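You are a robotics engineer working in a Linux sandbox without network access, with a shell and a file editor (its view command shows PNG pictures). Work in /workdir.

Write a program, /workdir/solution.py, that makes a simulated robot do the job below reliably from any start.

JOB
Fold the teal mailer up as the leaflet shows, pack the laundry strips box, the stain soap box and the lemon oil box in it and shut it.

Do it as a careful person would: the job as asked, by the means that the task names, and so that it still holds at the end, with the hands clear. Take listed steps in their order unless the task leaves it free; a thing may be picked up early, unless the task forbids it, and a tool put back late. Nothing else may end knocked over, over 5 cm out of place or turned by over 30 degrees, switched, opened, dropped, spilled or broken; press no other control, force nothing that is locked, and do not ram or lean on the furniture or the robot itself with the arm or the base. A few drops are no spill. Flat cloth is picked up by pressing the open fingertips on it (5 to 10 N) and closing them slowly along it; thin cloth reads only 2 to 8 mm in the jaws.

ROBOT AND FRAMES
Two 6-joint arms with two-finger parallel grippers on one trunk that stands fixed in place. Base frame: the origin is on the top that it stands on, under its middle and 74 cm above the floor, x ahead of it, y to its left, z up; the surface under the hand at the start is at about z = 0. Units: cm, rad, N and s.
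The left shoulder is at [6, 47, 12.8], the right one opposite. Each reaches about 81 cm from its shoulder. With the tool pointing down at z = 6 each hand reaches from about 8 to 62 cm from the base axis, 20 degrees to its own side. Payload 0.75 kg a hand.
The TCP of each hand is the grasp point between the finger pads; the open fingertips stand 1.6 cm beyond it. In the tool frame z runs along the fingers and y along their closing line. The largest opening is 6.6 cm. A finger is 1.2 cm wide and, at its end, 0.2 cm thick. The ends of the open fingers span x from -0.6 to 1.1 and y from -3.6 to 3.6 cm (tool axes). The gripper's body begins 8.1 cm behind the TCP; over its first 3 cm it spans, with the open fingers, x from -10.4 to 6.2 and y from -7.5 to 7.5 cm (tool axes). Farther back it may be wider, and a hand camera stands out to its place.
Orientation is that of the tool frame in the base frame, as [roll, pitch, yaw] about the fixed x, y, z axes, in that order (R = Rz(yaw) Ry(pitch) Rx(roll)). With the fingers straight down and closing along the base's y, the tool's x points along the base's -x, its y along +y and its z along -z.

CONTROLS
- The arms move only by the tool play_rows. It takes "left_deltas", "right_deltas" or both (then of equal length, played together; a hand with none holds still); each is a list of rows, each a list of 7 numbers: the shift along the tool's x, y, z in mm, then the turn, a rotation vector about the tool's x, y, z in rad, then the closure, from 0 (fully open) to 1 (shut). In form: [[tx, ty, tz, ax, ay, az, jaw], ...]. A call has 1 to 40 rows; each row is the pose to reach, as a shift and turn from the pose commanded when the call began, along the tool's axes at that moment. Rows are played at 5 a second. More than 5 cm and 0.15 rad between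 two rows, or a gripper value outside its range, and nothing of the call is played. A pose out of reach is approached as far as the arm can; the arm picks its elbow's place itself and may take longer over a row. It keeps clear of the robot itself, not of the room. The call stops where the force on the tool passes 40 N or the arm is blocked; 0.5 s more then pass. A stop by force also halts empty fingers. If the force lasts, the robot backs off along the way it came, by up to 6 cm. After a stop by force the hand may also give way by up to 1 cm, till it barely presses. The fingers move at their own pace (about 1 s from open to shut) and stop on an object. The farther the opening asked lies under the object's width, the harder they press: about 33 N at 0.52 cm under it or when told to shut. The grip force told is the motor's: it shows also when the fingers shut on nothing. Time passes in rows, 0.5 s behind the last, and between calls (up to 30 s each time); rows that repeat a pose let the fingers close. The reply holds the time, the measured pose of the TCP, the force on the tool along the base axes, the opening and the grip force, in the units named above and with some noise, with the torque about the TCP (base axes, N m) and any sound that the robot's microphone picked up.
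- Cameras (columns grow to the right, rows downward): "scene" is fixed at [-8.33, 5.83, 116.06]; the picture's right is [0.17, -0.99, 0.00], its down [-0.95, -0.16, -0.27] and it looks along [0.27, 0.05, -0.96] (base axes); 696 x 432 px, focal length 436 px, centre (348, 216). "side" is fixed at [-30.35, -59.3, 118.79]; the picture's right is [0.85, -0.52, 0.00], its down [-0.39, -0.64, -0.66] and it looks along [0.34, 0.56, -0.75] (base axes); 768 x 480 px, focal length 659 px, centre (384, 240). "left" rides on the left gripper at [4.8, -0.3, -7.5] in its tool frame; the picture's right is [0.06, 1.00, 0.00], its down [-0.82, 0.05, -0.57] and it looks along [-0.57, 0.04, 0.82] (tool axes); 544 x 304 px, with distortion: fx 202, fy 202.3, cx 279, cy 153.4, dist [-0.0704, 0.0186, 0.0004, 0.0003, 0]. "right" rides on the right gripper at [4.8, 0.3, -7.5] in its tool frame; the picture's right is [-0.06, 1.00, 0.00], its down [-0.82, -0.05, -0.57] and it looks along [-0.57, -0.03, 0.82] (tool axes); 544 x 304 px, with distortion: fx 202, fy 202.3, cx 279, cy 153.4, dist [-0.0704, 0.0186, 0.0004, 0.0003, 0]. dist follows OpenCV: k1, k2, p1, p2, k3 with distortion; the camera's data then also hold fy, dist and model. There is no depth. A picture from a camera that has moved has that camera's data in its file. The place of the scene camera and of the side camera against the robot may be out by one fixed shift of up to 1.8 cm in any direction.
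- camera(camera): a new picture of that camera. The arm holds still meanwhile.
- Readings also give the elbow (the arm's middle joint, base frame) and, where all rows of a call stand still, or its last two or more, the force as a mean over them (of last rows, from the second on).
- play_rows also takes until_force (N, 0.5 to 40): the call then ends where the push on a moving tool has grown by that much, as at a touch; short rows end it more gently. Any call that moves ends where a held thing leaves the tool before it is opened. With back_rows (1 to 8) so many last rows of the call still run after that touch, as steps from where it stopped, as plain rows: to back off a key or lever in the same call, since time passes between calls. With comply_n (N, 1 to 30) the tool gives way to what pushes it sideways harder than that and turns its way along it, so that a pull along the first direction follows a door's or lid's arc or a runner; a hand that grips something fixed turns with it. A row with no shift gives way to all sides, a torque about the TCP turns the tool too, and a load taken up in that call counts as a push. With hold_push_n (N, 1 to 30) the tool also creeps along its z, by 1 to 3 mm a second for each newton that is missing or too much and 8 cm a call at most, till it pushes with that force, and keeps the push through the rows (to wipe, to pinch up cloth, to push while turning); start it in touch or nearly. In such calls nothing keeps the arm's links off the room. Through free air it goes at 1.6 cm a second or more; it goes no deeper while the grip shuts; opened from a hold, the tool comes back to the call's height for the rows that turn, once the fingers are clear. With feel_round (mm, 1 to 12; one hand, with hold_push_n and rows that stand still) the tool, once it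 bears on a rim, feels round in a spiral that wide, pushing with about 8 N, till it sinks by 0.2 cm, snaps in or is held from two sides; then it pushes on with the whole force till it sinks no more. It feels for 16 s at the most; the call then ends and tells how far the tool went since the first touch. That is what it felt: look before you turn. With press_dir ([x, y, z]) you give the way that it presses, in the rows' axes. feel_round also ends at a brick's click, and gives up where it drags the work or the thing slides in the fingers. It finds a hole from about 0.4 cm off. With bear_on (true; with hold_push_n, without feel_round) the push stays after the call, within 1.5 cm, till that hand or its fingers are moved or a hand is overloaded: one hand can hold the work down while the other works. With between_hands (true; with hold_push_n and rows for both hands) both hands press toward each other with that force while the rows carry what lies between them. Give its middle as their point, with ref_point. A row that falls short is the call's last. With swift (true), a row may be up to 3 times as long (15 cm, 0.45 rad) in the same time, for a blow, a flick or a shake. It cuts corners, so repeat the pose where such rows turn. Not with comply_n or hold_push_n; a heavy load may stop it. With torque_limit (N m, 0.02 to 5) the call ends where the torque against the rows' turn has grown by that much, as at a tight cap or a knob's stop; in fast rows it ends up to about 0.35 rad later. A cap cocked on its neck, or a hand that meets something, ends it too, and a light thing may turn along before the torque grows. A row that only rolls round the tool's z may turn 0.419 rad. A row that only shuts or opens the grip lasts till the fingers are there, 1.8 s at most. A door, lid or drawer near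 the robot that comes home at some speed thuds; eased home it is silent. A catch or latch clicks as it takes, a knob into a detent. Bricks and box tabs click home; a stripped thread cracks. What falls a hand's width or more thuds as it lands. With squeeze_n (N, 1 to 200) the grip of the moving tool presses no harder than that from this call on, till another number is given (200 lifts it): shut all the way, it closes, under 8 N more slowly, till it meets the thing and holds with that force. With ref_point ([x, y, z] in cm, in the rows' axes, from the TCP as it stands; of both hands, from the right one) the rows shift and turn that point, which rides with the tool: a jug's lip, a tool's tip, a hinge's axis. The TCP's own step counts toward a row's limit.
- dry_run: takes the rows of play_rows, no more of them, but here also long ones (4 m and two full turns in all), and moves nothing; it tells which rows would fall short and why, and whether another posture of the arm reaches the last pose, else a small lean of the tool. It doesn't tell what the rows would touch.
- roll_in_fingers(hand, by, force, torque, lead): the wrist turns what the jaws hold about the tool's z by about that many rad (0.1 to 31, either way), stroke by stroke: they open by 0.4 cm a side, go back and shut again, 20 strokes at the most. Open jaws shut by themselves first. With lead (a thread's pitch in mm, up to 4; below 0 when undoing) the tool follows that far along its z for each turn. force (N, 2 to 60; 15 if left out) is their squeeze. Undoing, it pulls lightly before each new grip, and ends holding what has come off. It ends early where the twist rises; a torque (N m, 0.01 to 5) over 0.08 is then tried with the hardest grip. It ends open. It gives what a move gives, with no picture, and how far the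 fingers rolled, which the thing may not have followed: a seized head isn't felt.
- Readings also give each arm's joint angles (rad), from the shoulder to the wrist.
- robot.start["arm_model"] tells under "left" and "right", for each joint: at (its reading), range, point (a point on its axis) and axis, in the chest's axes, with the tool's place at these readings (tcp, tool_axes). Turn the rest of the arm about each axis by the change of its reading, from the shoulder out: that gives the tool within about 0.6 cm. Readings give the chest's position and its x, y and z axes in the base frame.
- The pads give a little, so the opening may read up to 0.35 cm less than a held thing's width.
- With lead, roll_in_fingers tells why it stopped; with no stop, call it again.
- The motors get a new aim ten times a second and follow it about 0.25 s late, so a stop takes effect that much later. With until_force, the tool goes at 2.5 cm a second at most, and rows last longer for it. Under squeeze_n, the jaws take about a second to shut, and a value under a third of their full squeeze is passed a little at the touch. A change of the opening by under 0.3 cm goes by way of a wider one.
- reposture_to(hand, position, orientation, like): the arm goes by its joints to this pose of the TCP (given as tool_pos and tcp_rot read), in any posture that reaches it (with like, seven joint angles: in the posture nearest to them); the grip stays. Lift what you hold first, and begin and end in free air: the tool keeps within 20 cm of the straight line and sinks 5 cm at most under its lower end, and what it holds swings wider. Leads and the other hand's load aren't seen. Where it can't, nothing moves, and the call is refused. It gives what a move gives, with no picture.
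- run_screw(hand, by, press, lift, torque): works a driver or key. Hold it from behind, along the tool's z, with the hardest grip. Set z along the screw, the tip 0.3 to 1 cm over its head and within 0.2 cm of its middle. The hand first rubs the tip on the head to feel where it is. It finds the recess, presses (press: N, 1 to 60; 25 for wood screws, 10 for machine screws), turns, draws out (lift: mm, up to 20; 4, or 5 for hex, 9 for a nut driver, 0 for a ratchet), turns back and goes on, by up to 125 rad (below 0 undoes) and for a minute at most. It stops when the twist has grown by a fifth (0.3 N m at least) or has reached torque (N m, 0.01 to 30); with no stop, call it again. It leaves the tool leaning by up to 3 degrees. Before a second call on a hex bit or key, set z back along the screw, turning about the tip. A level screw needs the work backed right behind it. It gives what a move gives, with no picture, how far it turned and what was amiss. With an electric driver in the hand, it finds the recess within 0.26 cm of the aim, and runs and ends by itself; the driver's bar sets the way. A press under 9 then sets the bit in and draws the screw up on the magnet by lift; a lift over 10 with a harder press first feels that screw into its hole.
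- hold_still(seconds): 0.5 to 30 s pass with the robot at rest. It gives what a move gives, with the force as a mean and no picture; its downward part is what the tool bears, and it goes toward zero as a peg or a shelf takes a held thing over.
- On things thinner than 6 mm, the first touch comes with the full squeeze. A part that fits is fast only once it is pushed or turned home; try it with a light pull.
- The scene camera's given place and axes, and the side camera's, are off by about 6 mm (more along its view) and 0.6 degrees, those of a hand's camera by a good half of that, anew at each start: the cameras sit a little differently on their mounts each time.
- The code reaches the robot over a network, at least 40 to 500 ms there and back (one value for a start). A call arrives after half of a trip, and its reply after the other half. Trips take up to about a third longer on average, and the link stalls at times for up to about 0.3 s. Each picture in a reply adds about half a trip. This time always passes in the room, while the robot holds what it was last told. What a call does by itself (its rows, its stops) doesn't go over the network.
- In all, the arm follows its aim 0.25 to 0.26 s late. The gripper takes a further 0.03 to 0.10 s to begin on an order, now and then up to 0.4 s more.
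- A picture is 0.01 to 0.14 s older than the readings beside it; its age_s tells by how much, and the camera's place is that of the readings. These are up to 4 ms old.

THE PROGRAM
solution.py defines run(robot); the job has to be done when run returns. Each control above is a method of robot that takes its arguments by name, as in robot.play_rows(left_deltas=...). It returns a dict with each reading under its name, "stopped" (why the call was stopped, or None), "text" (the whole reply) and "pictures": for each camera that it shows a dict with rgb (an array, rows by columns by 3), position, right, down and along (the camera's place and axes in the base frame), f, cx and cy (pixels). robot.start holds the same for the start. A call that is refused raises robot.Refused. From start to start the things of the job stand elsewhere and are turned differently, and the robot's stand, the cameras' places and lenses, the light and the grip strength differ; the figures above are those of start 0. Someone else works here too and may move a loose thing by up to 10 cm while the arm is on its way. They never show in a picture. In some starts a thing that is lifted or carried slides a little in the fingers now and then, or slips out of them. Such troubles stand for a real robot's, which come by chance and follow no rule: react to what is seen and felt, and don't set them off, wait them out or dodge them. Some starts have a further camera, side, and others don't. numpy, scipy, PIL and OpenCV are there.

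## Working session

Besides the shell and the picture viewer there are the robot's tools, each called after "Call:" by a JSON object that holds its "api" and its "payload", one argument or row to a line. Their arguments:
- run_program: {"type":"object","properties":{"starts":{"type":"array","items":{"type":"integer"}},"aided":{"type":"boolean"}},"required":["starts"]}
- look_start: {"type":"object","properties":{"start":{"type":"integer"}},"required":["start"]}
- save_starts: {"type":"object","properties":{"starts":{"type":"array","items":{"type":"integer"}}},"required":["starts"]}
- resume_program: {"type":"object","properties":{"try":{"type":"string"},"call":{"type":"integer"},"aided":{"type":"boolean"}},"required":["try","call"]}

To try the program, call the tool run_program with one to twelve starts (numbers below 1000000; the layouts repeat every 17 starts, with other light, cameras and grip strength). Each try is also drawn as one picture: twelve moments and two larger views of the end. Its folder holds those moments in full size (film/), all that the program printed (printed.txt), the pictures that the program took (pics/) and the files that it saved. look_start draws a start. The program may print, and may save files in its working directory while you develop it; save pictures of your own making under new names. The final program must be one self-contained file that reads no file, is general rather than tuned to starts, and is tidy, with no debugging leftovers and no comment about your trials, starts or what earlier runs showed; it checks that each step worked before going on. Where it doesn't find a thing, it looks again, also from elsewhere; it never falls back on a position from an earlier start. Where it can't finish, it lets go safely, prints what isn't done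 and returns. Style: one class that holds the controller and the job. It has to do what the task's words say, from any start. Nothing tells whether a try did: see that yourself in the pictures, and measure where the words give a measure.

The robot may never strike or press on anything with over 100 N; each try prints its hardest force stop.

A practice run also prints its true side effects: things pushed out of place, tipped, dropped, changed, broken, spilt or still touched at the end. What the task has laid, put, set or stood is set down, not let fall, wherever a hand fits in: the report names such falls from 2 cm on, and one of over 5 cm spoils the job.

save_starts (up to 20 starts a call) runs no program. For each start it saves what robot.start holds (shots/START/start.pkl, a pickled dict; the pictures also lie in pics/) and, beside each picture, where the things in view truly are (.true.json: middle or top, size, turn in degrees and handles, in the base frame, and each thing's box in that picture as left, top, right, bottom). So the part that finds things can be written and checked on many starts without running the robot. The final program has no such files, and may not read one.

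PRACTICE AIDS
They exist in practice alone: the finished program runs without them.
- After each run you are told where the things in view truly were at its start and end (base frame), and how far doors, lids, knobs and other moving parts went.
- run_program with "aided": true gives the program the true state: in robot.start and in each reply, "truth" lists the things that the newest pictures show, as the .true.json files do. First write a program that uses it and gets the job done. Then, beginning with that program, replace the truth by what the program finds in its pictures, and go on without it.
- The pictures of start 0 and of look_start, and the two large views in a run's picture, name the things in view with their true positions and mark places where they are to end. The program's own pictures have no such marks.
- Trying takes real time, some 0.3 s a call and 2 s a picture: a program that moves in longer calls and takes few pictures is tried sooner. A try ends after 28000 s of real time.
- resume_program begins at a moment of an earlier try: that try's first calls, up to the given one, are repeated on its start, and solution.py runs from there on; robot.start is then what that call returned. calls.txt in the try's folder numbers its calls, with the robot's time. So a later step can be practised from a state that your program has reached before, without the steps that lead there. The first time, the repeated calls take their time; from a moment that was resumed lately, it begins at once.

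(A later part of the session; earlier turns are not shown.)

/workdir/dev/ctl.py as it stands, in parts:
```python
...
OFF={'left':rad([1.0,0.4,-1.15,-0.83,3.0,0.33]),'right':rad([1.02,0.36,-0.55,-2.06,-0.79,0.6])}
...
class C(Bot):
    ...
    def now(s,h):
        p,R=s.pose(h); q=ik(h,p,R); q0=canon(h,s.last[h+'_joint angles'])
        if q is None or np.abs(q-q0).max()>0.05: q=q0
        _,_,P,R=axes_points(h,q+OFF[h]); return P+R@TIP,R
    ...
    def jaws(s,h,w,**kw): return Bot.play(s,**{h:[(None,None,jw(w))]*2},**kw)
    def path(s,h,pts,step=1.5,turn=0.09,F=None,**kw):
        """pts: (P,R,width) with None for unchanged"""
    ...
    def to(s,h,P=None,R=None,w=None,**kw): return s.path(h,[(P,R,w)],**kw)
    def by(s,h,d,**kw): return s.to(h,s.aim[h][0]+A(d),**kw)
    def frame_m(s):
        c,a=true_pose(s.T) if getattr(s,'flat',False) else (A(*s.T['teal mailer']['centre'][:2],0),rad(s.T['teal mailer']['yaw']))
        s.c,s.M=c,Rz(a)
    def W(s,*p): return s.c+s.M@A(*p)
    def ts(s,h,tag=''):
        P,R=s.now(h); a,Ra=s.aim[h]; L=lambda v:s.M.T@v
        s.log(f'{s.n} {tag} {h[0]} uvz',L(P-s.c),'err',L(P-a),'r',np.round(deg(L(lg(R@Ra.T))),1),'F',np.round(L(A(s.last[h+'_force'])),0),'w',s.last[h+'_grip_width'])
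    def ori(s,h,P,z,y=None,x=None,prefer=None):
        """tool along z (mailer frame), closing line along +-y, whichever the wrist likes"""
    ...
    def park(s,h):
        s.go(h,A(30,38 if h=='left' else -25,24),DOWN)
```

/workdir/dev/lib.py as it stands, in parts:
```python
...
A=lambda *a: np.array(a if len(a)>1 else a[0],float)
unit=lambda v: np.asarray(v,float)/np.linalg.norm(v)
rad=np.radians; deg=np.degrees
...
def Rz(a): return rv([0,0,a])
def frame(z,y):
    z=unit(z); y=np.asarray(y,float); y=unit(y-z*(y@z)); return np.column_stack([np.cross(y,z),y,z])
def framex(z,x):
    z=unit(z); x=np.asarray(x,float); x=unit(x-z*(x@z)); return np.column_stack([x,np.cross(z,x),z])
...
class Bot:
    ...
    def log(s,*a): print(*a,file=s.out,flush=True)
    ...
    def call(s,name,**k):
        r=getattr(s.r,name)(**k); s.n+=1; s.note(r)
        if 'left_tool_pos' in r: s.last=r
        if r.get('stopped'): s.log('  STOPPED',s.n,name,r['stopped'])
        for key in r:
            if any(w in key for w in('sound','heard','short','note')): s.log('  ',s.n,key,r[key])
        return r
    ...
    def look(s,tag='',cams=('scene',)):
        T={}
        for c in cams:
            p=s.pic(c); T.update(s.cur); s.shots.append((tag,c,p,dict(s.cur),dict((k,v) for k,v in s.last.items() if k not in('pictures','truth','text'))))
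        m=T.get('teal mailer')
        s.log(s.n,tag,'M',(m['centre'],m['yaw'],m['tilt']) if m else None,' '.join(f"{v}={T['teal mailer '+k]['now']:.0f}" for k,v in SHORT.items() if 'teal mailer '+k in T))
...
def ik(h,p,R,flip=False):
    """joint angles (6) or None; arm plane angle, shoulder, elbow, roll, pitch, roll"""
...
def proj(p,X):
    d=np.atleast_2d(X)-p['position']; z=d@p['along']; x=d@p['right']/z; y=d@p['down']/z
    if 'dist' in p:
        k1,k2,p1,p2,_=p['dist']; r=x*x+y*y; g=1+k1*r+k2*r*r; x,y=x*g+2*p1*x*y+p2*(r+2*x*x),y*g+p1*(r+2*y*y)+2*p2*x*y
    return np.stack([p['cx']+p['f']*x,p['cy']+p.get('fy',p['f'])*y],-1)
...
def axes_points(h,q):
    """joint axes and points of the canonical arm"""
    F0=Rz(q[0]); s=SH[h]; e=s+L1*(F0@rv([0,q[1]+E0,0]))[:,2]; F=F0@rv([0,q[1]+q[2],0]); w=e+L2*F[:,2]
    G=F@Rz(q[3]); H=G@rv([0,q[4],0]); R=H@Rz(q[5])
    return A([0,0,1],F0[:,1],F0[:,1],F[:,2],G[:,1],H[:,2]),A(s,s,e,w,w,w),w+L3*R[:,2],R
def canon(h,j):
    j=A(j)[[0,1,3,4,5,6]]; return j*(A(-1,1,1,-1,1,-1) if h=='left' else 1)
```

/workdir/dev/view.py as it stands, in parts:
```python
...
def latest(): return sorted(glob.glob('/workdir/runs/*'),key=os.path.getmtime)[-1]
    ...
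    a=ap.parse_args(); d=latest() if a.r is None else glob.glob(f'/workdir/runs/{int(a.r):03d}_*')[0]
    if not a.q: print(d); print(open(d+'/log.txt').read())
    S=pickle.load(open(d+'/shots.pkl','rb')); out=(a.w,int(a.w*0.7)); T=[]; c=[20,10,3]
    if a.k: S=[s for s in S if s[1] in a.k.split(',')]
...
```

Call:
{"api": "resume_program", "payload": {
  "try": "005_start2",
  "call": 7,
  "aided": true
}}

```text
start 2: the program ran to its end; ended at 34 s after 25 calls; force stops 1, the hardest at 40 N; side effects: sample box is still touched; picture: runs/012_start2/film.png
truly, at the start (base frame, cm): teal mailer middle [10.8, 20.3, 0.2], turned -111.0 degrees; laundry strips box middle [27.7, -22.1, 1.7], turned -76.0 degrees; teal mailer inside top [11.2, 20.2, 0.3], turned -111.0 degrees; stain soap box middle [18.9, -24.3, 1.8], turned -76.0 degrees; lemon oil box middle [10.7, -26.4, 1.8], turned -76.0 degrees; teal mailer tuck flap middle [38.0, 9.8, 0.2], turned to -0.0 degrees (shut 90.0, open 0.0); teal mailer lid middle [29.2, 13.2, 0.2], turned to -0.0 degrees (shut 90.0, open 0.0); teal mailer right lid wing middle [25.0, 2.1, 0.2], turned to 0.0 degrees (shut 90.0, open 0.0); teal mailer left lid wing middle [33.6, 24.2, 0.2], turned to 0.0 degrees (shut 90.0, open 0.0); teal mailer back wall middle [20.1, 16.7, 0.2], turned to -0.0 degrees (shut 90.0, open 0.0); small black board middle [19.2, -24.3, 0.5], turned -76.0 degrees; teal mailer right back ear middle [15.3, 4.8, 0.2], turned to 0.0 degrees (shut 90.0, open 0.0); teal mailer left back ear middle [24.6, 28.8, 0.2], turned to 0.0 degrees (shut 90.0, open 0.0); teal mailer right outer wall middle [5.8, 7.4, 0.2], turned to 0.0 degrees (shut 90.0, open 0.0); teal mailer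 left outer wall middle [15.9, 33.3, 0.2], turned to 0.0 degrees (shut 90.0, open 0.0); teal mailer right wall top middle [4.4, 3.8, 0.2], turned to 0.0 degrees (shut 90.0, open 0.0)
truly, at the end (base frame, cm): teal mailer middle [24.3, 15.6, 0.2], turned -105.0 degrees; laundry strips box middle [27.7, -22.1, 1.7], turned -76.0 degrees; teal mailer inside top [24.6, 15.5, 0.3], turned -105.0 degrees; stain soap box middle [18.9, -24.3, 1.8], turned -76.0 degrees; lemon oil box middle [10.7, -26.4, 1.8], turned -76.0 degrees; teal mailer front wall middle [14.6, 18.1, 0.2], turned to 0.1 degrees (shut 90.0, open 0.0); teal mailer back wall middle [33.9, 13.1, 0.2], turned to 0.0 degrees (shut 90.0, open 0.0); teal mailer right outer wall middle [20.8, 2.2, 0.2], turned to 0.0 degrees (shut 90.0, open 0.0); teal mailer right back ear middle [30.5, 0.7, 0.2], turned to 0.1 degrees (shut 90.0, open 0.0); teal mailer right front ear middle [11.5, 5.6, 0.2], turned to 0.0 degrees (shut 90.0, open 0.0); teal mailer right wall top middle [19.8, -1.6, 0.2], turned to 0.0 degrees (shut 90.0, open 0.0); teal mailer left front ear middle [18.0, 30.6, 0.2], turned to 0.0 degrees (shut 90.0, open 0.0); teal mailer lid middle [43.4, 10.7, 0.2], turned to -0.0 degrees (shut 90.0, open 0.0); teal mailer left back ear middle [37.0, 25.6, 0.2], turned to 0.1 degrees (shut 90.0, open 0.0); teal mailer left outer wall middle [27.7, 29.1, 0.2], turned to 0.0 degrees (shut 90.0, open 0.0); teal mailer right lid wing middle [40.4, -0.8, 0.2], turned to 0.1 degrees (shut 90.0, open 0.0)
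truly, parts that move: teal mailer tuck flap turns from 90 (shut) to 0 (open) degrees: -0 at the start, -0 to -0 on the way, 0 at the end; teal mailer lid turns from 90 (shut) to 0 (open) degrees: -0 at the start, -0 to -0 on the way, -0 at the end; teal mailer right lid wing turns from 90 (shut) to 0 (open) degrees: 0 at the start, 0 to 0.1 on the way, 0.1 at the end; teal mailer left lid wing turns from 90 (shut) to 0 (open) degrees: 0 at the start, 0 to 0.2 on the way, 0.2 at the end; teal mailer back wall turns from 90 (shut) to 0 (open) degrees: -0 at the start, -0 to -0 on the way, 0 at the end; teal mailer right back ear turns from 90 (shut) to 0 (open) degrees: 0 at the start, 0 to 0.1 on the way, 0.1 at the end; teal mailer left back ear turns from 90 (shut) to 0 (open) degrees: 0 at the start, 0 to 0.1 on the way, 0.1 at the end; teal mailer right outer wall turns from 90 (shut) to 0 (open) degrees: 0 at the start, 0 to 0 on the way, 0 at the end
```

```bash
cd /workdir; python dev/view.py -s 50 -n 4 -w 330 -i 1:13
```

```text
/workdir/runs/012_start2
1 start M ([24.2, 15.4, 0.2], -104.0, 0) Ro=0 Lt=0 Lo=-0 F=0 B=-0 Lid=0 Tk=0 eRB=0 eLB=0 wR=0 wL=0
5 above r uvz [1.52 2.74 1.27] err [ 0.02 -0.26 -0.03] r [-0.2 -0.1  0.6] F [-1. -0.  2.] w 0.0
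6 hold r uvz [1.46 2.79 0.68] err [-0.04 -0.21  0.38] r [-0.5  0.2  0.1] F [ 6. -0. 18.] w 0.0
7 above l uvz [  1.78 -13.59   2.76] err [-0.02 -0.05  0.05] r [-0. -0.  0.] F [-2. -1. -0.] w 3.06
8 table l uvz [  1.8  -13.63   1.34] err [ 0.   -0.09  0.13] r [-0.  -0.1 -0.3] F [-2. -3. 10.] w 2.98
10 a M ([24.2, 15.6, 0.2], -105.0, 0) Rt=0 Ro=0 Lo=0 F=0 B=0 Lid=-0 eRF=0 eLF=0 eRB=0 eLB=0 wR=0
  STOPPED 11 play_rows stopped in row 5 (left hand): the force on the tool passed its limit at 40 N (the readings are from after the stop); the commanded pose is now the measured one
11 poke l uvz [  2.11 -13.26   1.38] err [0. 0. 0.] r [0. 0. 0.] F [1. 1. 0.] w 2.99
13 b M ([24.3, 15.6, 0.2], -105.0, 0) Rt=0 Ro=0 Lo=0 F=0 B=0 Lid=-0 eRF=0 eLF=0 eRB=0 eLB=0 wR=0
14 10 l uvz [  1.72 -11.58   2.5 ] err [-0.08 -0.13  0.21] r [ 0.1 -0.2 -0. ] F [-0. -0. -5.] w 3.06
16 10 M ([24.3, 15.6, 0.2], -105.0, 0) Rt=0 Ro=0 Lo=0 F=0 B=0 Lid=-0 eRF=0 eLF=0 eRB=0 eLB=0 wR=0
17 20 l uvz [  1.87 -11.35   3.68] err [ 0.07 -0.18  0.35] r [-0.3 -0.5  0.3] F [-0.  0. -3.] w 3.06
19 20 M ([24.3, 15.6, 0.2], -105.0, 0) Rt=0 Ro=0 Lo=0 F=0 B=0 Lid=-0 eRF=0 eLF=0 eRB=0 eLB=0 wR=0
20 30 l uvz [  1.93 -10.94   4.66] err [ 0.13 -0.23  0.35] r [ 0.1 -0.5  0. ] F [-0.  0. -3.] w 3.06
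22 30 M ([24.3, 15.6, 0.2], -105.0, 0) Rt=0 Ro=0 Lo=0 F=0 B=0 Lid=-0 eRF=0 eLF=0 eRB=0 eLB=0 wR=0
23 40 l uvz [  1.9 -10.3   5.6] err [ 0.1  -0.21  0.4 ] r [-0.  -0.4  0.3] F [-0.  0. -3.] w 3.06
25 40 M ([24.3, 15.6, 0.2], -105.0, 0) Rt=0 Ro=0 Lo=0 F=0 B=0 Lid=-0 eRF=0 eLF=0 eRB=0 eLB=0 wR=0
```

View /workdir/tmp/v.png

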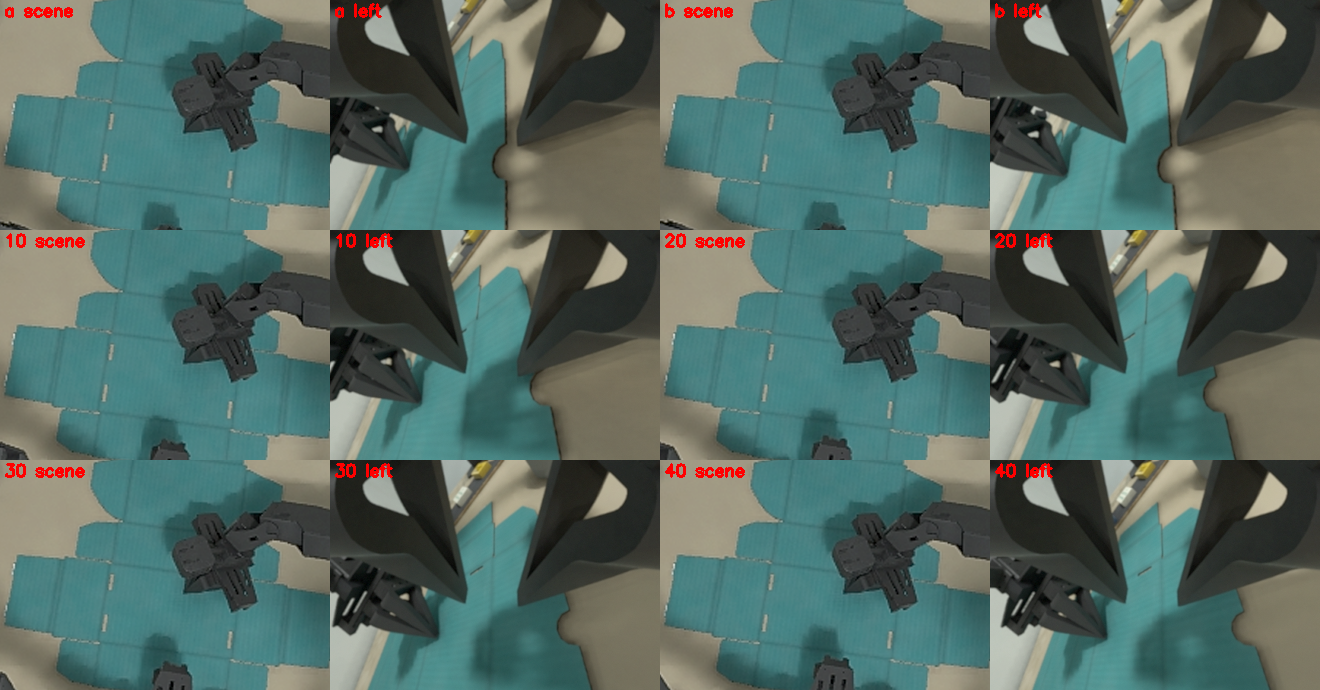

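```bash
cd /workdir; ls runs/012_start2 runs/012_start2/film; cat runs/012_start2/printed.txt; sed -n 8,20p runs/012_start2/calls.txt
```

```text
runs/012_start2:
calls.txt
film
film.png
log.txt
pics
printed.txt
shots.pkl
solution.py
state.pkl

runs/012_start2/film:
00_12s.png
01_12s.png
02_12s.png
03_19s.png
04_25s.png
05_25s.png
06_27s.png
07_29s.png
08_31s.png
09_32s.png
10_34s.png
11_34s.png
8 12.4 s camera
9 14.6 s reposture_to
10 16.4 s play_rows
11 18.5 s reposture_to
12 19.9 s play_rows
13 21.0 s play_rows
14 23.4 s play_rows
15 24.8 s play_rows
16 24.9 s camera
17 24.9 s camera
18 26.8 s play_rows
19 26.8 s camera
20 26.9 s camera
```

```bash
cd /workdir; cat > dev/exp.py <<'E'
from ctl import *
def go(b):
    b.look('start'); b.frame_m(); W=b.W
    L,Rr='left','right'
    al=rad(9); u=2.2
    R=b.ori(L,W(u,-11,14),(0,np.sin(al),-np.cos(al)),y=(0,1,0))
    b.go(L,W(u,-11,8),R,6.6)
    P=W(u,4.5,0.6); Rh=b.ori(Rr,P,(-0.55,-0.6,-1),y=(0.6,-0.55,0))
    b.go(Rr,P+6*UP,Rh,0); b.to(Rr,P+1*UP); b.to(Rr,P,F=A(0,0,-10),step=0.4); b.ts(Rr,'hold')
    low=R[:,1]*(-1 if R[2,1]>0 else 1); dz=0
    tp=lambda r,th,w=6.6: W(u,-6.4-r*np.cos(rad(th)),dz+r*np.sin(rad(th)))-low*(w/2)
    b.to(L,tp(7.7,0)+1.0*UP); b.ts(L,'above'); b.to(L,tp(7.7,0),F=A(0,0,-3),step=0.3); b.ts(L,'table')
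    dz=b.now(L)[0][2]-b.aim[L][0][2]
    b.to(L,tp(7.7,0)); b.ts(L,'ease')
    b.to(L,tp(7.0,0),step=0.3); b.ts(L,'near');
    b.to(L,tp(6.4,0),step=0.3); b.ts(L,'poke'); b.look('b',('scene','left'))
    for th in(10,20,35,50,65):
        b.path(L,[(tp(6.3,th-7),),(tp(6.3,th),)],step=0.4); b.ts(L,f'{th}'); b.look(f'{th}',('left',))
    b.by(L,b.M@A(0,-4.5,0)); b.look('rel',('scene','left'))
    b.by(Rr,5*UP); b.park(Rr)
    def pinch(th,r=4.0):
        d=A(0,-np.cos(rad(th)),np.sin(rad(th))); P=W(u,-6.4,0.15)+b.M@d*r
        return P,b.M@frame(-d,np.sign((b.M.T@R)[1,1])*A(0,np.sin(rad(th)),np.cos(rad(th))))
    b.frame_m(); th=max(40,b.T['teal mailer front wall']['now'])
    b.to(L,*pinch(th,9)); b.to(L,*pinch(th))
    for top in(90,105,118,130):
        b.jaws(L,0); b.path(L,[pinch(t) for t in np.linspace(th,top,12)[1:]]); b.ts(L,f'top{top}'); b.look(f'top{top}',('scene',))
        th=top-27
        b.path(L,[pinch(t) for t in np.linspace(top,th,6)[1:]]); b.jaws(L,4); b.look(f'rest{top}',('left',)); b.frame_m()
    b.call('hold_still',seconds=20); b.look('wait',('left',))
E
python dev/fake.py
```

```text
calls 56
```

Call:
{"api": "resume_program", "payload": {
  "try": "005_start2",
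  "call": 7,
  "aided": true
}}

```text
start 2: the program ran to its end; ended at 99 s after 56 calls; force stops 1, the hardest at 40 N; side effects: none; picture: runs/013_start2/film.png
truly, at the start (base frame, cm): teal mailer middle [10.8, 20.3, 0.2], turned -111.0 degrees; laundry strips box middle [27.7, -22.1, 1.7], turned -76.0 degrees; teal mailer inside top [11.2, 20.2, 0.3], turned -111.0 degrees; stain soap box middle [18.9, -24.3, 1.8], turned -76.0 degrees; lemon oil box middle [10.7, -26.4, 1.8], turned -76.0 degrees; teal mailer tuck flap middle [38.0, 9.8, 0.2], turned to -0.0 degrees (shut 90.0, open 0.0); teal mailer lid middle [29.2, 13.2, 0.2], turned to -0.0 degrees (shut 90.0, open 0.0); teal mailer right lid wing middle [25.0, 2.1, 0.2], turned to 0.0 degrees (shut 90.0, open 0.0); teal mailer left lid wing middle [33.6, 24.2, 0.2], turned to 0.0 degrees (shut 90.0, open 0.0); teal mailer back wall middle [20.1, 16.7, 0.2], turned to -0.0 degrees (shut 90.0, open 0.0); small black board middle [19.2, -24.3, 0.5], turned -76.0 degrees; teal mailer right back ear middle [15.3, 4.8, 0.2], turned to 0.0 degrees (shut 90.0, open 0.0); teal mailer left back ear middle [24.6, 28.8, 0.2], turned to 0.0 degrees (shut 90.0, open 0.0); teal mailer right outer wall middle [5.8, 7.4, 0.2], turned to 0.0 degrees (shut 90.0, open 0.0); teal mailer left outer wall middle [15.9, 33.3, 0.2], turned to 0.0 degrees (shut 90.0, open 0.0); teal mailer right wall top middle [4.4, 3.8, 0.2], turned to 0.0 degrees (shut 90.0, open 0.0)
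truly, at the end (base frame, cm): teal mailer middle [24.8, 15.4, 0.2], turned -103.0 degrees; laundry strips box middle [27.7, -22.1, 1.7], turned -76.0 degrees; teal mailer inside top [25.2, 15.3, 0.3], turned -103.0 degrees; stain soap box middle [18.9, -24.3, 1.8], turned -76.0 degrees; lemon oil box middle [10.7, -26.4, 1.8], turned -76.0 degrees; teal mailer front wall middle [15.1, 17.7, 0.2], turned to -0.0 degrees (shut 90.0, open 0.0); teal mailer right front ear middle [12.3, 5.1, 0.2], turned to 0.2 degrees (shut 90.0, open 0.0); teal mailer right outer wall middle [21.6, 1.8, 0.2], turned to 0.0 degrees (shut 90.0, open 0.0); teal mailer back wall middle [34.5, 13.1, 0.2], turned to 0.0 degrees (shut 90.0, open 0.0); teal mailer left front ear middle [18.2, 30.2, 0.2], turned to 0.0 degrees (shut 90.0, open 0.0); teal mailer right wall top middle [20.7, -1.9, 0.2], turned to -0.0 degrees (shut 90.0, open 0.0); teal mailer left outer wall middle [28.0, 28.9, 0.2], turned to 0.1 degrees (shut 90.0, open 0.0); teal mailer right back ear middle [31.4, 0.6, 0.2], turned to 0.1 degrees (shut 90.0, open 0.0); teal mailer right inner wall middle [19.8, -5.7, 0.2], turned to -0.0 degrees (shut 90.0, open 0.0); teal mailer left wall top middle [28.9, 32.7, 0.2], turned to -0.0 degrees (shut 90.0, open 0.0); teal mailer left back ear middle [37.3, 25.6, 0.2], turned to 0.1 degrees (shut 90.0, open 0.0)
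truly, parts that move: teal mailer tuck flap turns from 90 (shut) to 0 (open) degrees: -0 at the start, -0 to -0 on the way, 0 at the end; teal mailer lid turns from 90 (shut) to 0 (open) degrees: -0 at the start, -0.1 to -0 on the way, -0.1 at the end; teal mailer right lid wing turns from 90 (shut) to 0 (open) degrees: 0 at the start, 0 to 0.2 on the way, 0.2 at the end; teal mailer left lid wing turns from 90 (shut) to 0 (open) degrees: 0 at the start, 0 to 0.2 on the way, 0.2 at the end; teal mailer back wall turns from 90 (shut) to 0 (open) degrees: -0 at the start, -0 to 5.8 on the way, 0 at the end; teal mailer right back ear turns from 90 (shut) to 0 (open) degrees: 0 at the start, 0 to 0.1 on the way, 0.1 at the end; teal mailer left back ear turns from 90 (shut) to 0 (open) degrees: 0 at the start, 0 to 0.1 on the way, 0.1 at the end; teal mailer right outer wall turns from 90 (shut) to 0 (open) degrees: 0 at the start, 0 to 0.8 on the way, 0 at the end
```

```bash
cd /workdir; python dev/view.py -s 50 -n 4 -w 330 -i 2,3,5,7,8,9,10,11,14,15,16,17
```

```text
/workdir/runs/013_start2
1 start M ([24.2, 15.4, 0.2], -104.0, 0) Ro=0 Lt=0 Lo=-0 F=0 B=-0 Lid=0 Tk=0 eRB=0 eLB=0 wR=0 wL=0
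6 hold r uvz [2.29 4.35 0.74] err [ 0.09 -0.15  0.14] r [-0.6 -0.2  0. ] F [ 8. -0. 17.] w 0.03
7 above l uvz [  2.34 -10.88   1.54] err [ 0.14 -0.04  0.03] r [ 0.1 -0.1 -0.1] F [-0. -1.  2.] w 6.61
8 table l uvz [  2.17 -10.94   0.7 ] err [-0.03 -0.1   0.19] r [-0.1  0.1 -0.3] F [-7. -4. 23.] w 6.61
9 ease l uvz [  2.16 -10.92   0.72] err [-0.04 -0.08  0.01] r [ 0.   0.1 -0.2] F [-0. -1.  0.] w 6.61
10 near l uvz [  2.2 -10.4   0.7] err [ 0.   -0.26 -0.  ] r [-0.1  0.2 -0.9] F [-6. -4.  4.] w 6.61
11 poke l uvz [  2.25 -10.39   0.67] err [ 0.05 -0.85 -0.03] r [-0.6  0.4 -1.7] F [ -7. -10.   7.] w 6.61
13 b M ([24.2, 15.6, 0.2], -105.0, 0) Rt=0 Ro=0 Lo=0 F=-0 B=0 Lid=-0 eRF=0 eLF=0 eRB=0 eLB=0 wR=0
14 10 l uvz [  2.31 -10.21   1.48] err [ 0.11 -0.87 -0.32] r [-0.7  0.5 -0.9] F [-1. -6. -4.] w 6.61
15 10 M ([24.3, 15.6, 0.2], -104.0, 0) Rt=0 Ro=0 Lo=0 F=6 B=0 Lid=-0 eRF=0 eLF=0 eRB=0 eLB=0 wR=0
16 20 l uvz [  2.34 -10.04   2.58] err [ 0.14 -0.97 -0.28] r [-0.9  0.2 -1. ] F [-0. -6. -5.] w 6.61
17 20 M ([24.4, 15.6, 0.5], -104.0, 3) Rt=0 Ro=0 Lo=0 F=8 B=3 Lid=-0 eRF=0 eLF=0 eRB=0 eLB=0 wR=0
18 35 l uvz [ 2.36 -9.7   4.01] err [ 0.16 -1.39 -0.31] r [-1.3  0.4 -1.2] F [-2. -8. -4.] w 6.61
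19 35 M ([24.6, 15.5, 0.8], -104.0, 6) Rt=0 Ro=1 Lo=1 F=11 B=6 Lid=-0 eRF=0 eLF=0 eRB=0 eLB=0 wR=0
  STOPPED 20 play_rows stopped in row 4 (right hand): the force on the tool passed its limit at 40 N (the readings are from after the stop); the commanded pose is now the measured one
20 50 l uvz [ 2.68 -9.    4.71] err [0. 0. 0.] r [0. 0. 0.] F [1. 1. 1.] w 6.61
21 50 M ([24.7, 15.4, 0.2], -103.0, 0) Rt=-0 Ro=0 Lo=0 F=-0 B=0 Lid=-0 eRF=0 eLF=0 eRB=0 eLB=0 wR=0
22 65 l uvz [ 2.45 -5.86  6.91] err [ 0.25 -0.05  0.49] r [-0.1 -1.   0. ] F [-3. -2. -0.] w 6.61
23 65 M ([24.7, 15.4, 0.2], -103.0, 0) Rt=-0 Ro=0 Lo=0 F=-0 B=0 Lid=-0 eRF=0 eLF=0 eRB=0 eLB=0 wR=0
26 rel M ([24.7, 15.4, 0.2], -103.0, 0) Rt=-0 Ro=0 Lo=0 F=-0 B=0 Lid=-0 eRF=0 eLF=0 eRB=0 eLB=0 wR=0
32 top90 l uvz [ 2.32 -6.41  4.33] err [ 0.12 -0.01  0.18] r [-0.1 -0.4  0.3] F [-3. -2.  1.] w 0.0
33 top90 M ([24.8, 15.4, 0.2], -103.0, 0) Ri=-0 Rt=-0 Ro=0 Lt=-0 Lo=0 F=-0 B=0 eRF=0 eLF=0 eRB=0 eLB=0
36 rest90 M ([24.8, 15.4, 0.2], -103.0, 0) Ri=-0 Rt=-0 Ro=0 Lt=-0 Lo=0 F=-0 B=0 eRF=0 eLF=0 eRB=0 eLB=0
38 top105 l uvz [ 2.27 -5.33  4.29] err [0.07 0.03 0.27] r [ 0.2 -0.6  0.3] F [-2. -3. -0.] w 0.0
39 top105 M ([24.8, 15.4, 0.2], -103.0, 0) Ri=-0 Rt=-0 Ro=0 Lt=-0 Lo=0 F=-0 B=0 eRF=0 eLF=0 eRB=0 eLB=0
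42 rest105 M ([24.8, 15.4, 0.2], -103.0, 0) Ri=-0 Rt=-0 Ro=0 Lt=-0 Lo=0 F=-0 B=0 eRF=0 eLF=0 eRB=0 eLB=0
44 top118 l uvz [ 2.26 -4.48  3.98] err [0.06 0.05 0.3 ] r [-0.1 -0.7  0.3] F [-4. -2. -1.] w 0.0
45 top118 M ([24.8, 15.4, 0.2], -103.0, 0) Ri=-0 Rt=-0 Ro=0 Lt=-0 Lo=0 F=-0 B=0 eRF=0 eLF=0 eRB=0 eLB=0
48 rest118 M ([24.8, 15.4, 0.2], -103.0, 0) Ri=-0 Rt=-0 Ro=0 Lt=-0 Lo=0 F=-0 B=0 eRF=0 eLF=0 eRB=0 eLB=0
50 top130 l uvz [ 2.32 -3.78  3.41] err [0.12 0.05 0.19] r [-0.3 -0.5  0.1] F [-3. -3.  0.] w 0.0
51 top130 M ([24.8, 15.4, 0.2], -103.0, 0) Ri=-0 Rt=-0 Ro=0 Lt=-0 Lo=0 F=-0 B=0 eRF=0 eLF=0 eRB=0 eLB=0
54 rest130 M ([24.8, 15.4, 0.2], -103.0, 0) Ri=-0 Rt=-0 Ro=0 Lt=-0 Lo=0 F=-0 B=0 eRF=0 eLF=0 eRB=0 eLB=0
56 wait M ([24.8, 15.4, 0.2], -103.0, 0) Ri=-0 Rt=-0 Ro=0 Lt=-0 Lo=0 F=-0 B=0 eRF=0 eLF=0 eRB=0 eLB=0
```

```bash
cd /workdir; cat > dev/exp.py <<'E'
from ctl import *
def go(b):
    b.look('start'); b.frame_m(); W=b.W
    L,Rr='left','right'
    al=rad(13); u=2.2; w=3.5
    R=b.ori(L,W(u,-11,14),(0,np.sin(al),-np.cos(al)),y=(0,1,0))
    b.go(L,W(u,-12,8),R,w)
    P=W(u,-4.0,0.6); Rh=b.ori(Rr,P,(-0.55,-0.8,-1),y=(0.8,-0.55,0))
    b.go(Rr,P+6*UP,Rh,0); b.to(Rr,P+1*UP); b.to(Rr,P,F=A(0,0,-10),step=0.4); b.ts(Rr,'hold')
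    low=R[:,1]*(-1 if R[2,1]>0 else 1); dz=0.1
    tp=lambda r,th: W(u,-6.4-r*np.cos(rad(th)),dz+r*np.sin(rad(th)))-low*(w/2)
    b.to(L,tp(7.7,0)+1.0*UP); b.ts(L,'above'); b.to(L,tp(7.7,0),F=A(0,0,-3),step=0.3); b.ts(L,'table')
    dz+=b.now(L)[0][2]-b.aim[L][0][2]
    b.to(L,tp(7.7,0)); b.ts(L,'ease')
    b.to(L,tp(6.5,0),step=0.3); b.ts(L,'poke'); b.look('b',('scene','left'))
    for th in(10,20,35,50,65):
        b.path(L,[(tp(6.5,th-7),),(tp(6.5,th),)],step=0.4); b.ts(L,f'{th}'); b.ts(Rr); b.look(f'{th}',('left',))
    b.path(L,[(tp(6.5,50),),(tp(6.5,35),),(tp(8.5,25),)]); b.look('rel',('scene','left'))
    b.by(Rr,5*UP); b.park(Rr)
    def pinch(th,r=3.0):
        d=A(0,-np.cos(rad(th)),np.sin(rad(th))); P=W(u,-6.4,0.15)+b.M@d*r
        return P,b.M@frame(-d,np.sign((b.M.T@R)[1,1])*A(0,np.sin(rad(th)),np.cos(rad(th))))
    b.frame_m(); th=max(42,b.T['teal mailer front wall']['now'])
    b.to(L,*pinch(th,9)); b.to(L,*pinch(th))
    for top in(90,105,118,130):
        b.jaws(L,0); b.path(L,[pinch(t) for t in np.linspace(th,top,12)[1:]]); b.ts(L,f'top{top}'); b.log(b.last['left_wrist_torque']); b.look(f'top{top}',('scene',))
        th=top-27
        b.path(L,[pinch(t) for t in np.linspace(top,th,6)[1:]]); b.jaws(L,4); b.look(f'rest{top}',('left',)); b.frame_m()
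    b.call('hold_still',seconds=20); b.look('wait',('left',))
E
python dev/fake.py
```

```text
calls 56
```

Call:
{"api": "resume_program", "payload": {
  "try": "005_start2",
  "call": 7,
  "aided": true
}}

```text
start 2: the program ran to its end; ended at 98 s after 56 calls; force stops 0; side effects: none; picture: runs/014_start2/film.png
truly, at the start (base frame, cm): teal mailer middle [10.8, 20.3, 0.2], turned -111.0 degrees; laundry strips box middle [27.7, -22.1, 1.7], turned -76.0 degrees; teal mailer inside top [11.2, 20.2, 0.3], turned -111.0 degrees; stain soap box middle [18.9, -24.3, 1.8], turned -76.0 degrees; lemon oil box middle [10.7, -26.4, 1.8], turned -76.0 degrees; teal mailer tuck flap middle [38.0, 9.8, 0.2], turned to -0.0 degrees (shut 90.0, open 0.0); teal mailer lid middle [29.2, 13.2, 0.2], turned to -0.0 degrees (shut 90.0, open 0.0); teal mailer right lid wing middle [25.0, 2.1, 0.2], turned to 0.0 degrees (shut 90.0, open 0.0); teal mailer left lid wing middle [33.6, 24.2, 0.2], turned to 0.0 degrees (shut 90.0, open 0.0); teal mailer back wall middle [20.1, 16.7, 0.2], turned to -0.0 degrees (shut 90.0, open 0.0); small black board middle [19.2, -24.3, 0.5], turned -76.0 degrees; teal mailer right back ear middle [15.3, 4.8, 0.2], turned to 0.0 degrees (shut 90.0, open 0.0); teal mailer left back ear middle [24.6, 28.8, 0.2], turned to 0.0 degrees (shut 90.0, open 0.0); teal mailer right outer wall middle [5.8, 7.4, 0.2], turned to 0.0 degrees (shut 90.0, open 0.0); teal mailer left outer wall middle [15.9, 33.3, 0.2], turned to 0.0 degrees (shut 90.0, open 0.0); teal mailer right wall top middle [4.4, 3.8, 0.2], turned to 0.0 degrees (shut 90.0, open 0.0)
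truly, at the end (base frame, cm): teal mailer middle [25.1, 15.2, 0.2], turned -104.0 degrees; laundry strips box middle [27.7, -22.1, 1.7], turned -76.0 degrees; teal mailer inside top [25.5, 15.1, 0.3], turned -104.0 degrees; stain soap box middle [18.9, -24.3, 1.8], turned -76.0 degrees; lemon oil box middle [10.7, -26.4, 1.8], turned -76.0 degrees; teal mailer front wall middle [15.5, 17.6, 0.2], turned to 0.3 degrees (shut 90.0, open 0.0); teal mailer right front ear middle [12.4, 5.1, 0.2], turned to 0.1 degrees (shut 90.0, open 0.0); teal mailer right outer wall middle [21.7, 1.7, 0.2], turned to 0.0 degrees (shut 90.0, open 0.0); teal mailer left front ear middle [18.8, 30.1, 0.2], turned to 0.0 degrees (shut 90.0, open 0.0); teal mailer back wall middle [34.8, 12.7, 0.2], turned to -0.0 degrees (shut 90.0, open 0.0); teal mailer left outer wall middle [28.6, 28.6, 0.2], turned to 0.0 degrees (shut 90.0, open 0.0); teal mailer right wall top middle [20.7, -2.1, 0.2], turned to 0.0 degrees (shut 90.0, open 0.0); teal mailer right back ear middle [31.4, 0.2, 0.2], turned to 0.1 degrees (shut 90.0, open 0.0); teal mailer left wall top middle [29.6, 32.4, 0.2], turned to 0.0 degrees (shut 90.0, open 0.0); teal mailer right inner wall middle [19.8, -5.8, 0.2], turned to 0.0 degrees (shut 90.0, open 0.0); teal mailer left back ear middle [37.8, 25.2, 0.2], turned to 0.1 degrees (shut 90.0, open 0.0)
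truly, parts that move: teal mailer tuck flap turns from 90 (shut) to 0 (open) degrees: -0 at the start, -0 to -0 on the way, 0 at the end; teal mailer lid turns from 90 (shut) to 0 (open) degrees: -0 at the start, -0 to -0 on the way, 0 at the end; teal mailer right lid wing turns from 90 (shut) to 0 (open) degrees: 0 at the start, 0 to 0.1 on the way, 0.1 at the end; teal mailer left lid wing turns from 90 (shut) to 0 (open) degrees: 0 at the start, 0 to 0.2 on the way, 0.2 at the end; teal mailer back wall turns from 90 (shut) to 0 (open) degrees: -0 at the start, -0 to -0 on the way, -0 at the end; teal mailer right back ear turns from 90 (shut) to 0 (open) degrees: 0 at the start, 0 to 0.1 on the way, 0.1 at the end; teal mailer left back ear turns from 90 (shut) to 0 (open) degrees: 0 at the start, 0 to 0.1 on the way, 0.1 at the end; teal mailer right outer wall turns from 90 (shut) to 0 (open) degrees: 0 at the start, 0 to 0.1 on the way, 0 at the end
```

```bash
cd /workdir; python dev/view.py -s 50 -n 4 -w 330 -i 2,3,5,7,8,9,10,11,14,15,16,17 | sed -E 's/ (R[ito]|L[ito]|e[LR][FB]|w[LR]|Tk|Lid)=-?0\b//g'
```

```text
/workdir/runs/014_start2
1 start M ([24.2, 15.4, 0.2], -104.0, 0) F=0 B=-0
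7 hold r uvz [ 2.31 -4.07  0.79] err [ 0.11 -0.07  0.19] r [-0.6 -0.3 -0.3] F [ 6.  2. 16.] w 0.0
8 above l uvz [  2.34 -12.41   1.38] err [ 0.14 -0.02 -0.11] r [ 0.2  0.1 -0.1] F [1. 1. 2.] w 3.48
9 table l uvz [  2.2  -12.51   0.61] err [ 0.   -0.11  0.11] r [ 0.1  0.2 -0.2] F [-3. -3. 17.] w 3.48
10 ease l uvz [  2.2  -12.5    0.62] err [ 0.   -0.1   0.01] r [ 0.1  0.2 -0.4] F [ 1. -2.  4.] w 3.48
11 poke l uvz [  2.26 -11.93   0.62] err [ 0.06 -0.73  0.01] r [-0.1  0.3 -1.3] F [-7. -8. 10.] w 3.54
13 b M ([24.2, 15.4, 0.2], -104.0, 0) F=0 B=0
14 10 l uvz [  2.32 -11.7    1.6 ] err [ 0.12 -0.61 -0.14] r [-0.3  0.3 -0.4] F [-1. -0. -3.] w 3.49
14  r uvz [ 2.28 -4.06  0.8 ] err [ 0.08 -0.06  0.2 ] r [-0.7 -0.1 -0.1] F [ 3. -0. 16.] w 0.0
15 10 M ([24.2, 15.4, 0.2], -104.0, 0) F=0 B=0
16 20 l uvz [  2.25 -10.78   2.91] err [0.05 0.03 0.08] r [-0.1  0.  -0. ] F [ 1.  1. -3.] w 3.49
16  r uvz [ 2.28 -4.06  0.8 ] err [ 0.08 -0.06  0.2 ] r [-0.7 -0.1 -0.1] F [ 3.  0. 17.] w 0.0
17 20 M ([24.2, 15.4, 0.2], -104.0, 0) F=0 B=0
18 35 l uvz [  2.21 -10.05   4.36] err [ 0.01 -0.03  0.03] r [-0.3 -0.  -0.1] F [ 0. -0. -3.] w 3.49
18  r uvz [ 2.27 -4.07  0.8 ] err [ 0.07 -0.07  0.2 ] r [-0.7 -0.1 -0.1] F [ 3.  1. 16.] w 0.0
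19 35 M ([24.2, 15.4, 0.2], -104.0, 0) F=0 B=0
20 50 l uvz [ 2.1  -9.56  5.26] err [-0.1  -0.68 -0.33] r [-0.8  0.4  0.2] F [-2. -3. -5.] w 3.49
20  r uvz [ 2.26 -4.05  0.82] err [ 0.06 -0.05  0.22] r [-0.9 -0.  -0.3] F [ 4.  1. 14.] w 0.0
21 50 M ([24.2, 15.4, 0.2], -105.0, 0) F=0 B=0
22 65 l uvz [ 2.01 -8.43  6.11] err [-0.19 -0.99 -0.39] r [-1.3  0.6  0.9] F [-8. -9. -8.] w 3.49
22  r uvz [ 2.19 -2.85  0.83] err [-0.01  1.15  0.23] r [-1.2  0.2 -1.6] F [ 3.  5. 12.] w 0.0
23 65 M ([25.3, 15.2, 0.2], -105.0, 0) F=0 B=-0
26 rel M ([25.3, 15.2, 0.2], -105.0, 0) F=0 B=-0
32 top90 l uvz [ 2.18 -6.36  3.09] err [-0.02  0.04 -0.06] r [-0.   0.1  0.1] F [-2. -2. -0.] w 0.02
[-0.1, -0.04, -0.02]
33 top90 M ([25.1, 15.2, 0.2], -104.0, 0) F=0 B=-0
36 rest90 M ([25.1, 15.2, 0.2], -104.0, 0) F=0 B=-0
38 top105 l uvz [ 2.21 -5.64  3.07] err [ 0.01 -0.02  0.03] r [-0.   0.  -0.2] F [-3. -3.  0.] w 0.0
[-0.07, -0.1, -0.01]
39 top105 M ([25.1, 15.2, 0.2], -104.0, 0) F=0 B=-0
42 rest105 M ([25.1, 15.2, 0.2], -104.0, 0) F=0 B=-0
44 top118 l uvz [ 2.14 -4.93  2.85] err [-0.06  0.06  0.05] r [ 0.  -0.   0.3] F [-2. -3.  1.] w 0.0
[-0.06, -0.1, 0.02]
45 top118 M ([25.1, 15.2, 0.2], -104.0, 0) F=0 B=-0
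48 rest118 M ([25.1, 15.2, 0.2], -104.0, 0) F=0 B=-0
50 top130 l uvz [ 2.26 -4.48  2.45] err [ 0.06 -0.01  0.  ] r [ 0.2  0.  -0.1] F [-3. -3. -0.] w 0.0
[-0.05, -0.12, 0.03]
51 top130 M ([25.1, 15.2, 0.2], -104.0, 0) F=0 B=-0
54 rest130 M ([25.1, 15.2, 0.2], -104.0, 0) F=0 B=-0
56 wait M ([25.1, 15.2, 0.2], -104.0, 0) F=0 B=-0
```

```bash
cd /workdir; ls runs/014_start2/film; python - <<'E'
import cv2,glob,numpy as np
f=sorted(glob.glob('runs/014_start2/film/*'))
ims=[cv2.imread(f[i]) for i in (2,3,4,7)]; print(ims[0].shape)
cv2.imwrite('tmp/a.png',np.vstack([np.hstack(ims[:2]),np.hstack(ims[2:])]))
E
```

```text
00_12s.png
01_12s.png
02_19s.png
03_27s.png
04_37s.png
05_43s.png
06_49s.png
07_54s.png
08_63s.png
09_71s.png
10_74s.png
11_98s.png
(400, 640, 3)
```

View /workdir/tmp/a.png

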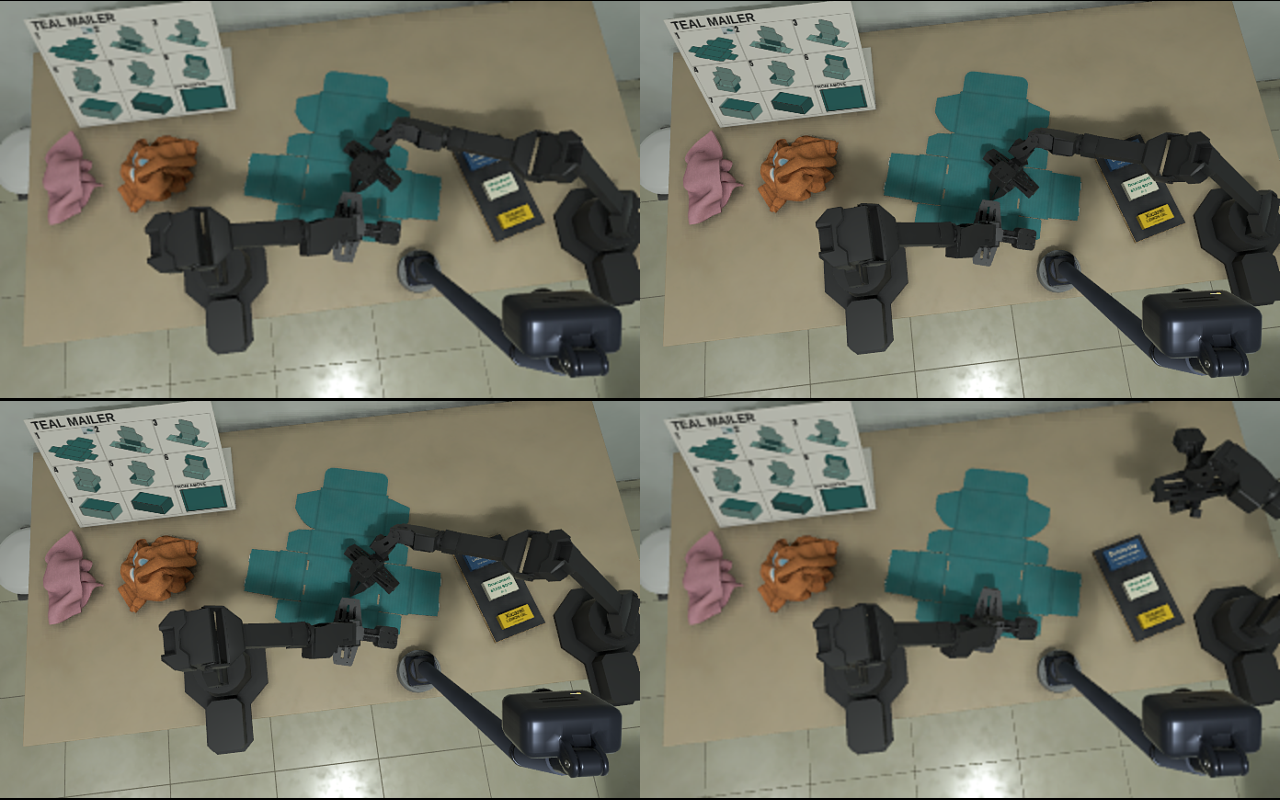

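```bash
cd /workdir; cat > dev/exp.py <<'E'
from ctl import *
def go(b):
    b.look('start'); h='right'; cam=A(-30.35,-59.3,118.79)
    P=A(28,-14,40); d=unit(P-cam); z=unit(np.cross(d,UP)); z=-z if z[1]<0 else z; z=unit(z+0.8*np.cross(z,d)*np.sign(-np.cross(z,d)[2]))
    for tag,R in(('x',framex(z,d)),('y',frame(z,d))):
        if abs(ik(h,P,R)[5])>2.2: R=R@Rz(np.pi)
        for w in(6.6,0):
            b.go(h,P+R[:,2]*8,R,w); b.look(f'{tag}{w}',('side',))
E
python dev/fake.py
```

```text
calls 12
```

Call:
{"api": "resume_program", "payload": {
  "try": "005_start2",
  "call": 7
}}

```text
start 2: the program ran to its end; ended at 25 s after 12 calls; force stops 0; side effects: none; picture: runs/015_start2/film.png
truly, at the start (base frame, cm): teal mailer middle [10.8, 20.3, 0.2], turned -111.0 degrees; laundry strips box middle [27.7, -22.1, 1.7], turned -76.0 degrees; teal mailer inside top [11.2, 20.2, 0.3], turned -111.0 degrees; stain soap box middle [18.9, -24.3, 1.8], turned -76.0 degrees; lemon oil box middle [10.7, -26.4, 1.8], turned -76.0 degrees; teal mailer tuck flap middle [38.0, 9.8, 0.2], turned to -0.0 degrees (shut 90.0, open 0.0); teal mailer lid middle [29.2, 13.2, 0.2], turned to -0.0 degrees (shut 90.0, open 0.0); teal mailer right lid wing middle [25.0, 2.1, 0.2], turned to 0.0 degrees (shut 90.0, open 0.0); teal mailer left lid wing middle [33.6, 24.2, 0.2], turned to 0.0 degrees (shut 90.0, open 0.0); teal mailer back wall middle [20.1, 16.7, 0.2], turned to -0.0 degrees (shut 90.0, open 0.0); small black board middle [19.2, -24.3, 0.5], turned -76.0 degrees; teal mailer right back ear middle [15.3, 4.8, 0.2], turned to 0.0 degrees (shut 90.0, open 0.0); teal mailer left back ear middle [24.6, 28.8, 0.2], turned to 0.0 degrees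 (shut 90.0, open 0.0); teal mailer right outer wall middle [5.8, 7.4, 0.2], turned to 0.0 degrees (shut 90.0, open 0.0); teal mailer left outer wall middle [15.9, 33.3, 0.2], turned to 0.0 degrees (shut 90.0, open 0.0); teal mailer right wall top middle [4.4, 3.8, 0.2], turned to 0.0 degrees (shut 90.0, open 0.0)
truly, at the end (base frame, cm): teal mailer middle [24.2, 15.4, 0.2], turned -104.0 degrees; laundry strips box middle [27.7, -22.1, 1.7], turned -76.0 degrees; teal mailer inside top [24.6, 15.3, 0.3], turned -104.0 degrees; stain soap box middle [18.9, -24.3, 1.8], turned -76.0 degrees; lemon oil box middle [10.7, -26.4, 1.8], turned -76.0 degrees; teal mailer back wall middle [33.8, 12.9, 0.2], turned to -0.0 degrees (shut 90.0, open 0.0); teal mailer lid middle [43.3, 10.5, 0.2], turned to 0.0 degrees (shut 90.0, open 0.0); teal mailer left back ear middle [36.9, 25.4, 0.2], turned to 0.1 degrees (shut 90.0, open 0.0); teal mailer right back ear middle [30.5, 0.5, 0.2], turned to 0.1 degrees (shut 90.0, open 0.0); teal mailer left lid wing middle [46.3, 21.9, 0.2], turned to 0.2 degrees (shut 90.0, open 0.0); teal mailer left outer wall middle [27.6, 28.9, 0.2], turned to -0.0 degrees (shut 90.0, open 0.0); teal mailer right lid wing middle [40.4, -1.0, 0.2], turned to 0.1 degrees (shut 90.0, open 0.0); teal mailer right outer wall middle [20.7, 1.9, 0.2], turned to 0.0 degrees (shut 90.0, open 0.0); teal mailer left wall top middle [28.6, 32.6, 0.2], turned to 0.0 degrees (shut 90.0, open 0.0); teal mailer front wall middle [14.6, 17.9, 0.2], turned to 0.0 degrees (shut 90.0, open 0.0); teal mailer tuck flap middle [52.4, 8.1, 0.2], turned to 0.0 degrees (shut 90.0, open 0.0)
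truly, parts that move: teal mailer tuck flap turns from 90 (shut) to 0 (open) degrees: -0 at the start, -0 to -0 on the way, 0 at the end; teal mailer lid turns from 90 (shut) to 0 (open) degrees: -0 at the start, -0 to -0 on the way, 0 at the end; teal mailer right lid wing turns from 90 (shut) to 0 (open) degrees: 0 at the start, 0 to 0.1 on the way, 0.1 at the end; teal mailer left lid wing turns from 90 (shut) to 0 (open) degrees: 0 at the start, 0 to 0.2 on the way, 0.2 at the end; teal mailer back wall turns from 90 (shut) to 0 (open) degrees: -0 at the start, -0 to -0 on the way, -0 at the end; teal mailer right back ear turns from 90 (shut) to 0 (open) degrees: 0 at the start, 0 to 0.1 on the way, 0.1 at the end; teal mailer left back ear turns from 90 (shut) to 0 (open) degrees: 0 at the start, 0 to 0.1 on the way, 0.1 at the end; teal mailer right outer wall turns from 90 (shut) to 0 (open) degrees: 0 at the start, 0 to 0 on the way, 0 at the end
```

```bash
cd /workdir; cat > tmp/g.py <<'E'
import sys; sys.path.insert(0,'dev')
from ctl import *
from view import latest
d=latest(); print(open(d+'/log.txt').read()[-300:]); S=pickle.load(open(d+'/shots.pkl','rb'))[1:]; out=[]
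for tag,c,p,T,l in S:
    _,_,P,R=axes_points('right',canon('right',l['right_joint angles'])+OFF['right']); k=20
    a,z=np.meshgrid(np.arange(-14,14,1/k),np.arange(-24,4,1/k)); ax=R[:,1] if tag[0]=='x' else R[:,0]
    uv=proj(p,P+a.reshape(-1,1)*ax+z.reshape(-1,1)*R[:,2]).reshape(*a.shape,2).astype(np.float32)-.5
    im=cv2.remap(p['rgb'][:,:,::-1],uv[...,0],uv[...,1],cv2.INTER_CUBIC); im=(255*(im/255.)**0.55).astype(np.uint8)
    for i in range(-14,15,2):
        for j in range(-24,5,2): cv2.circle(im,((i+14)*k,(j+24)*k),2 if i==0 or j%10==0 else 1,(0,0,255),-1)
    cv2.putText(im,tag,(5,20),0,.7,(255,0,0),2); out.append(im)
cv2.imwrite('tmp/a.png',np.vstack([np.hstack(out[:2]),np.hstack(out[2:])]))
E
python tmp/g.py
```

```text
1 start M None 
3 x6.6 M None 
6 x0 M None 
9 y6.6 M None 
12 y0 M None 
```

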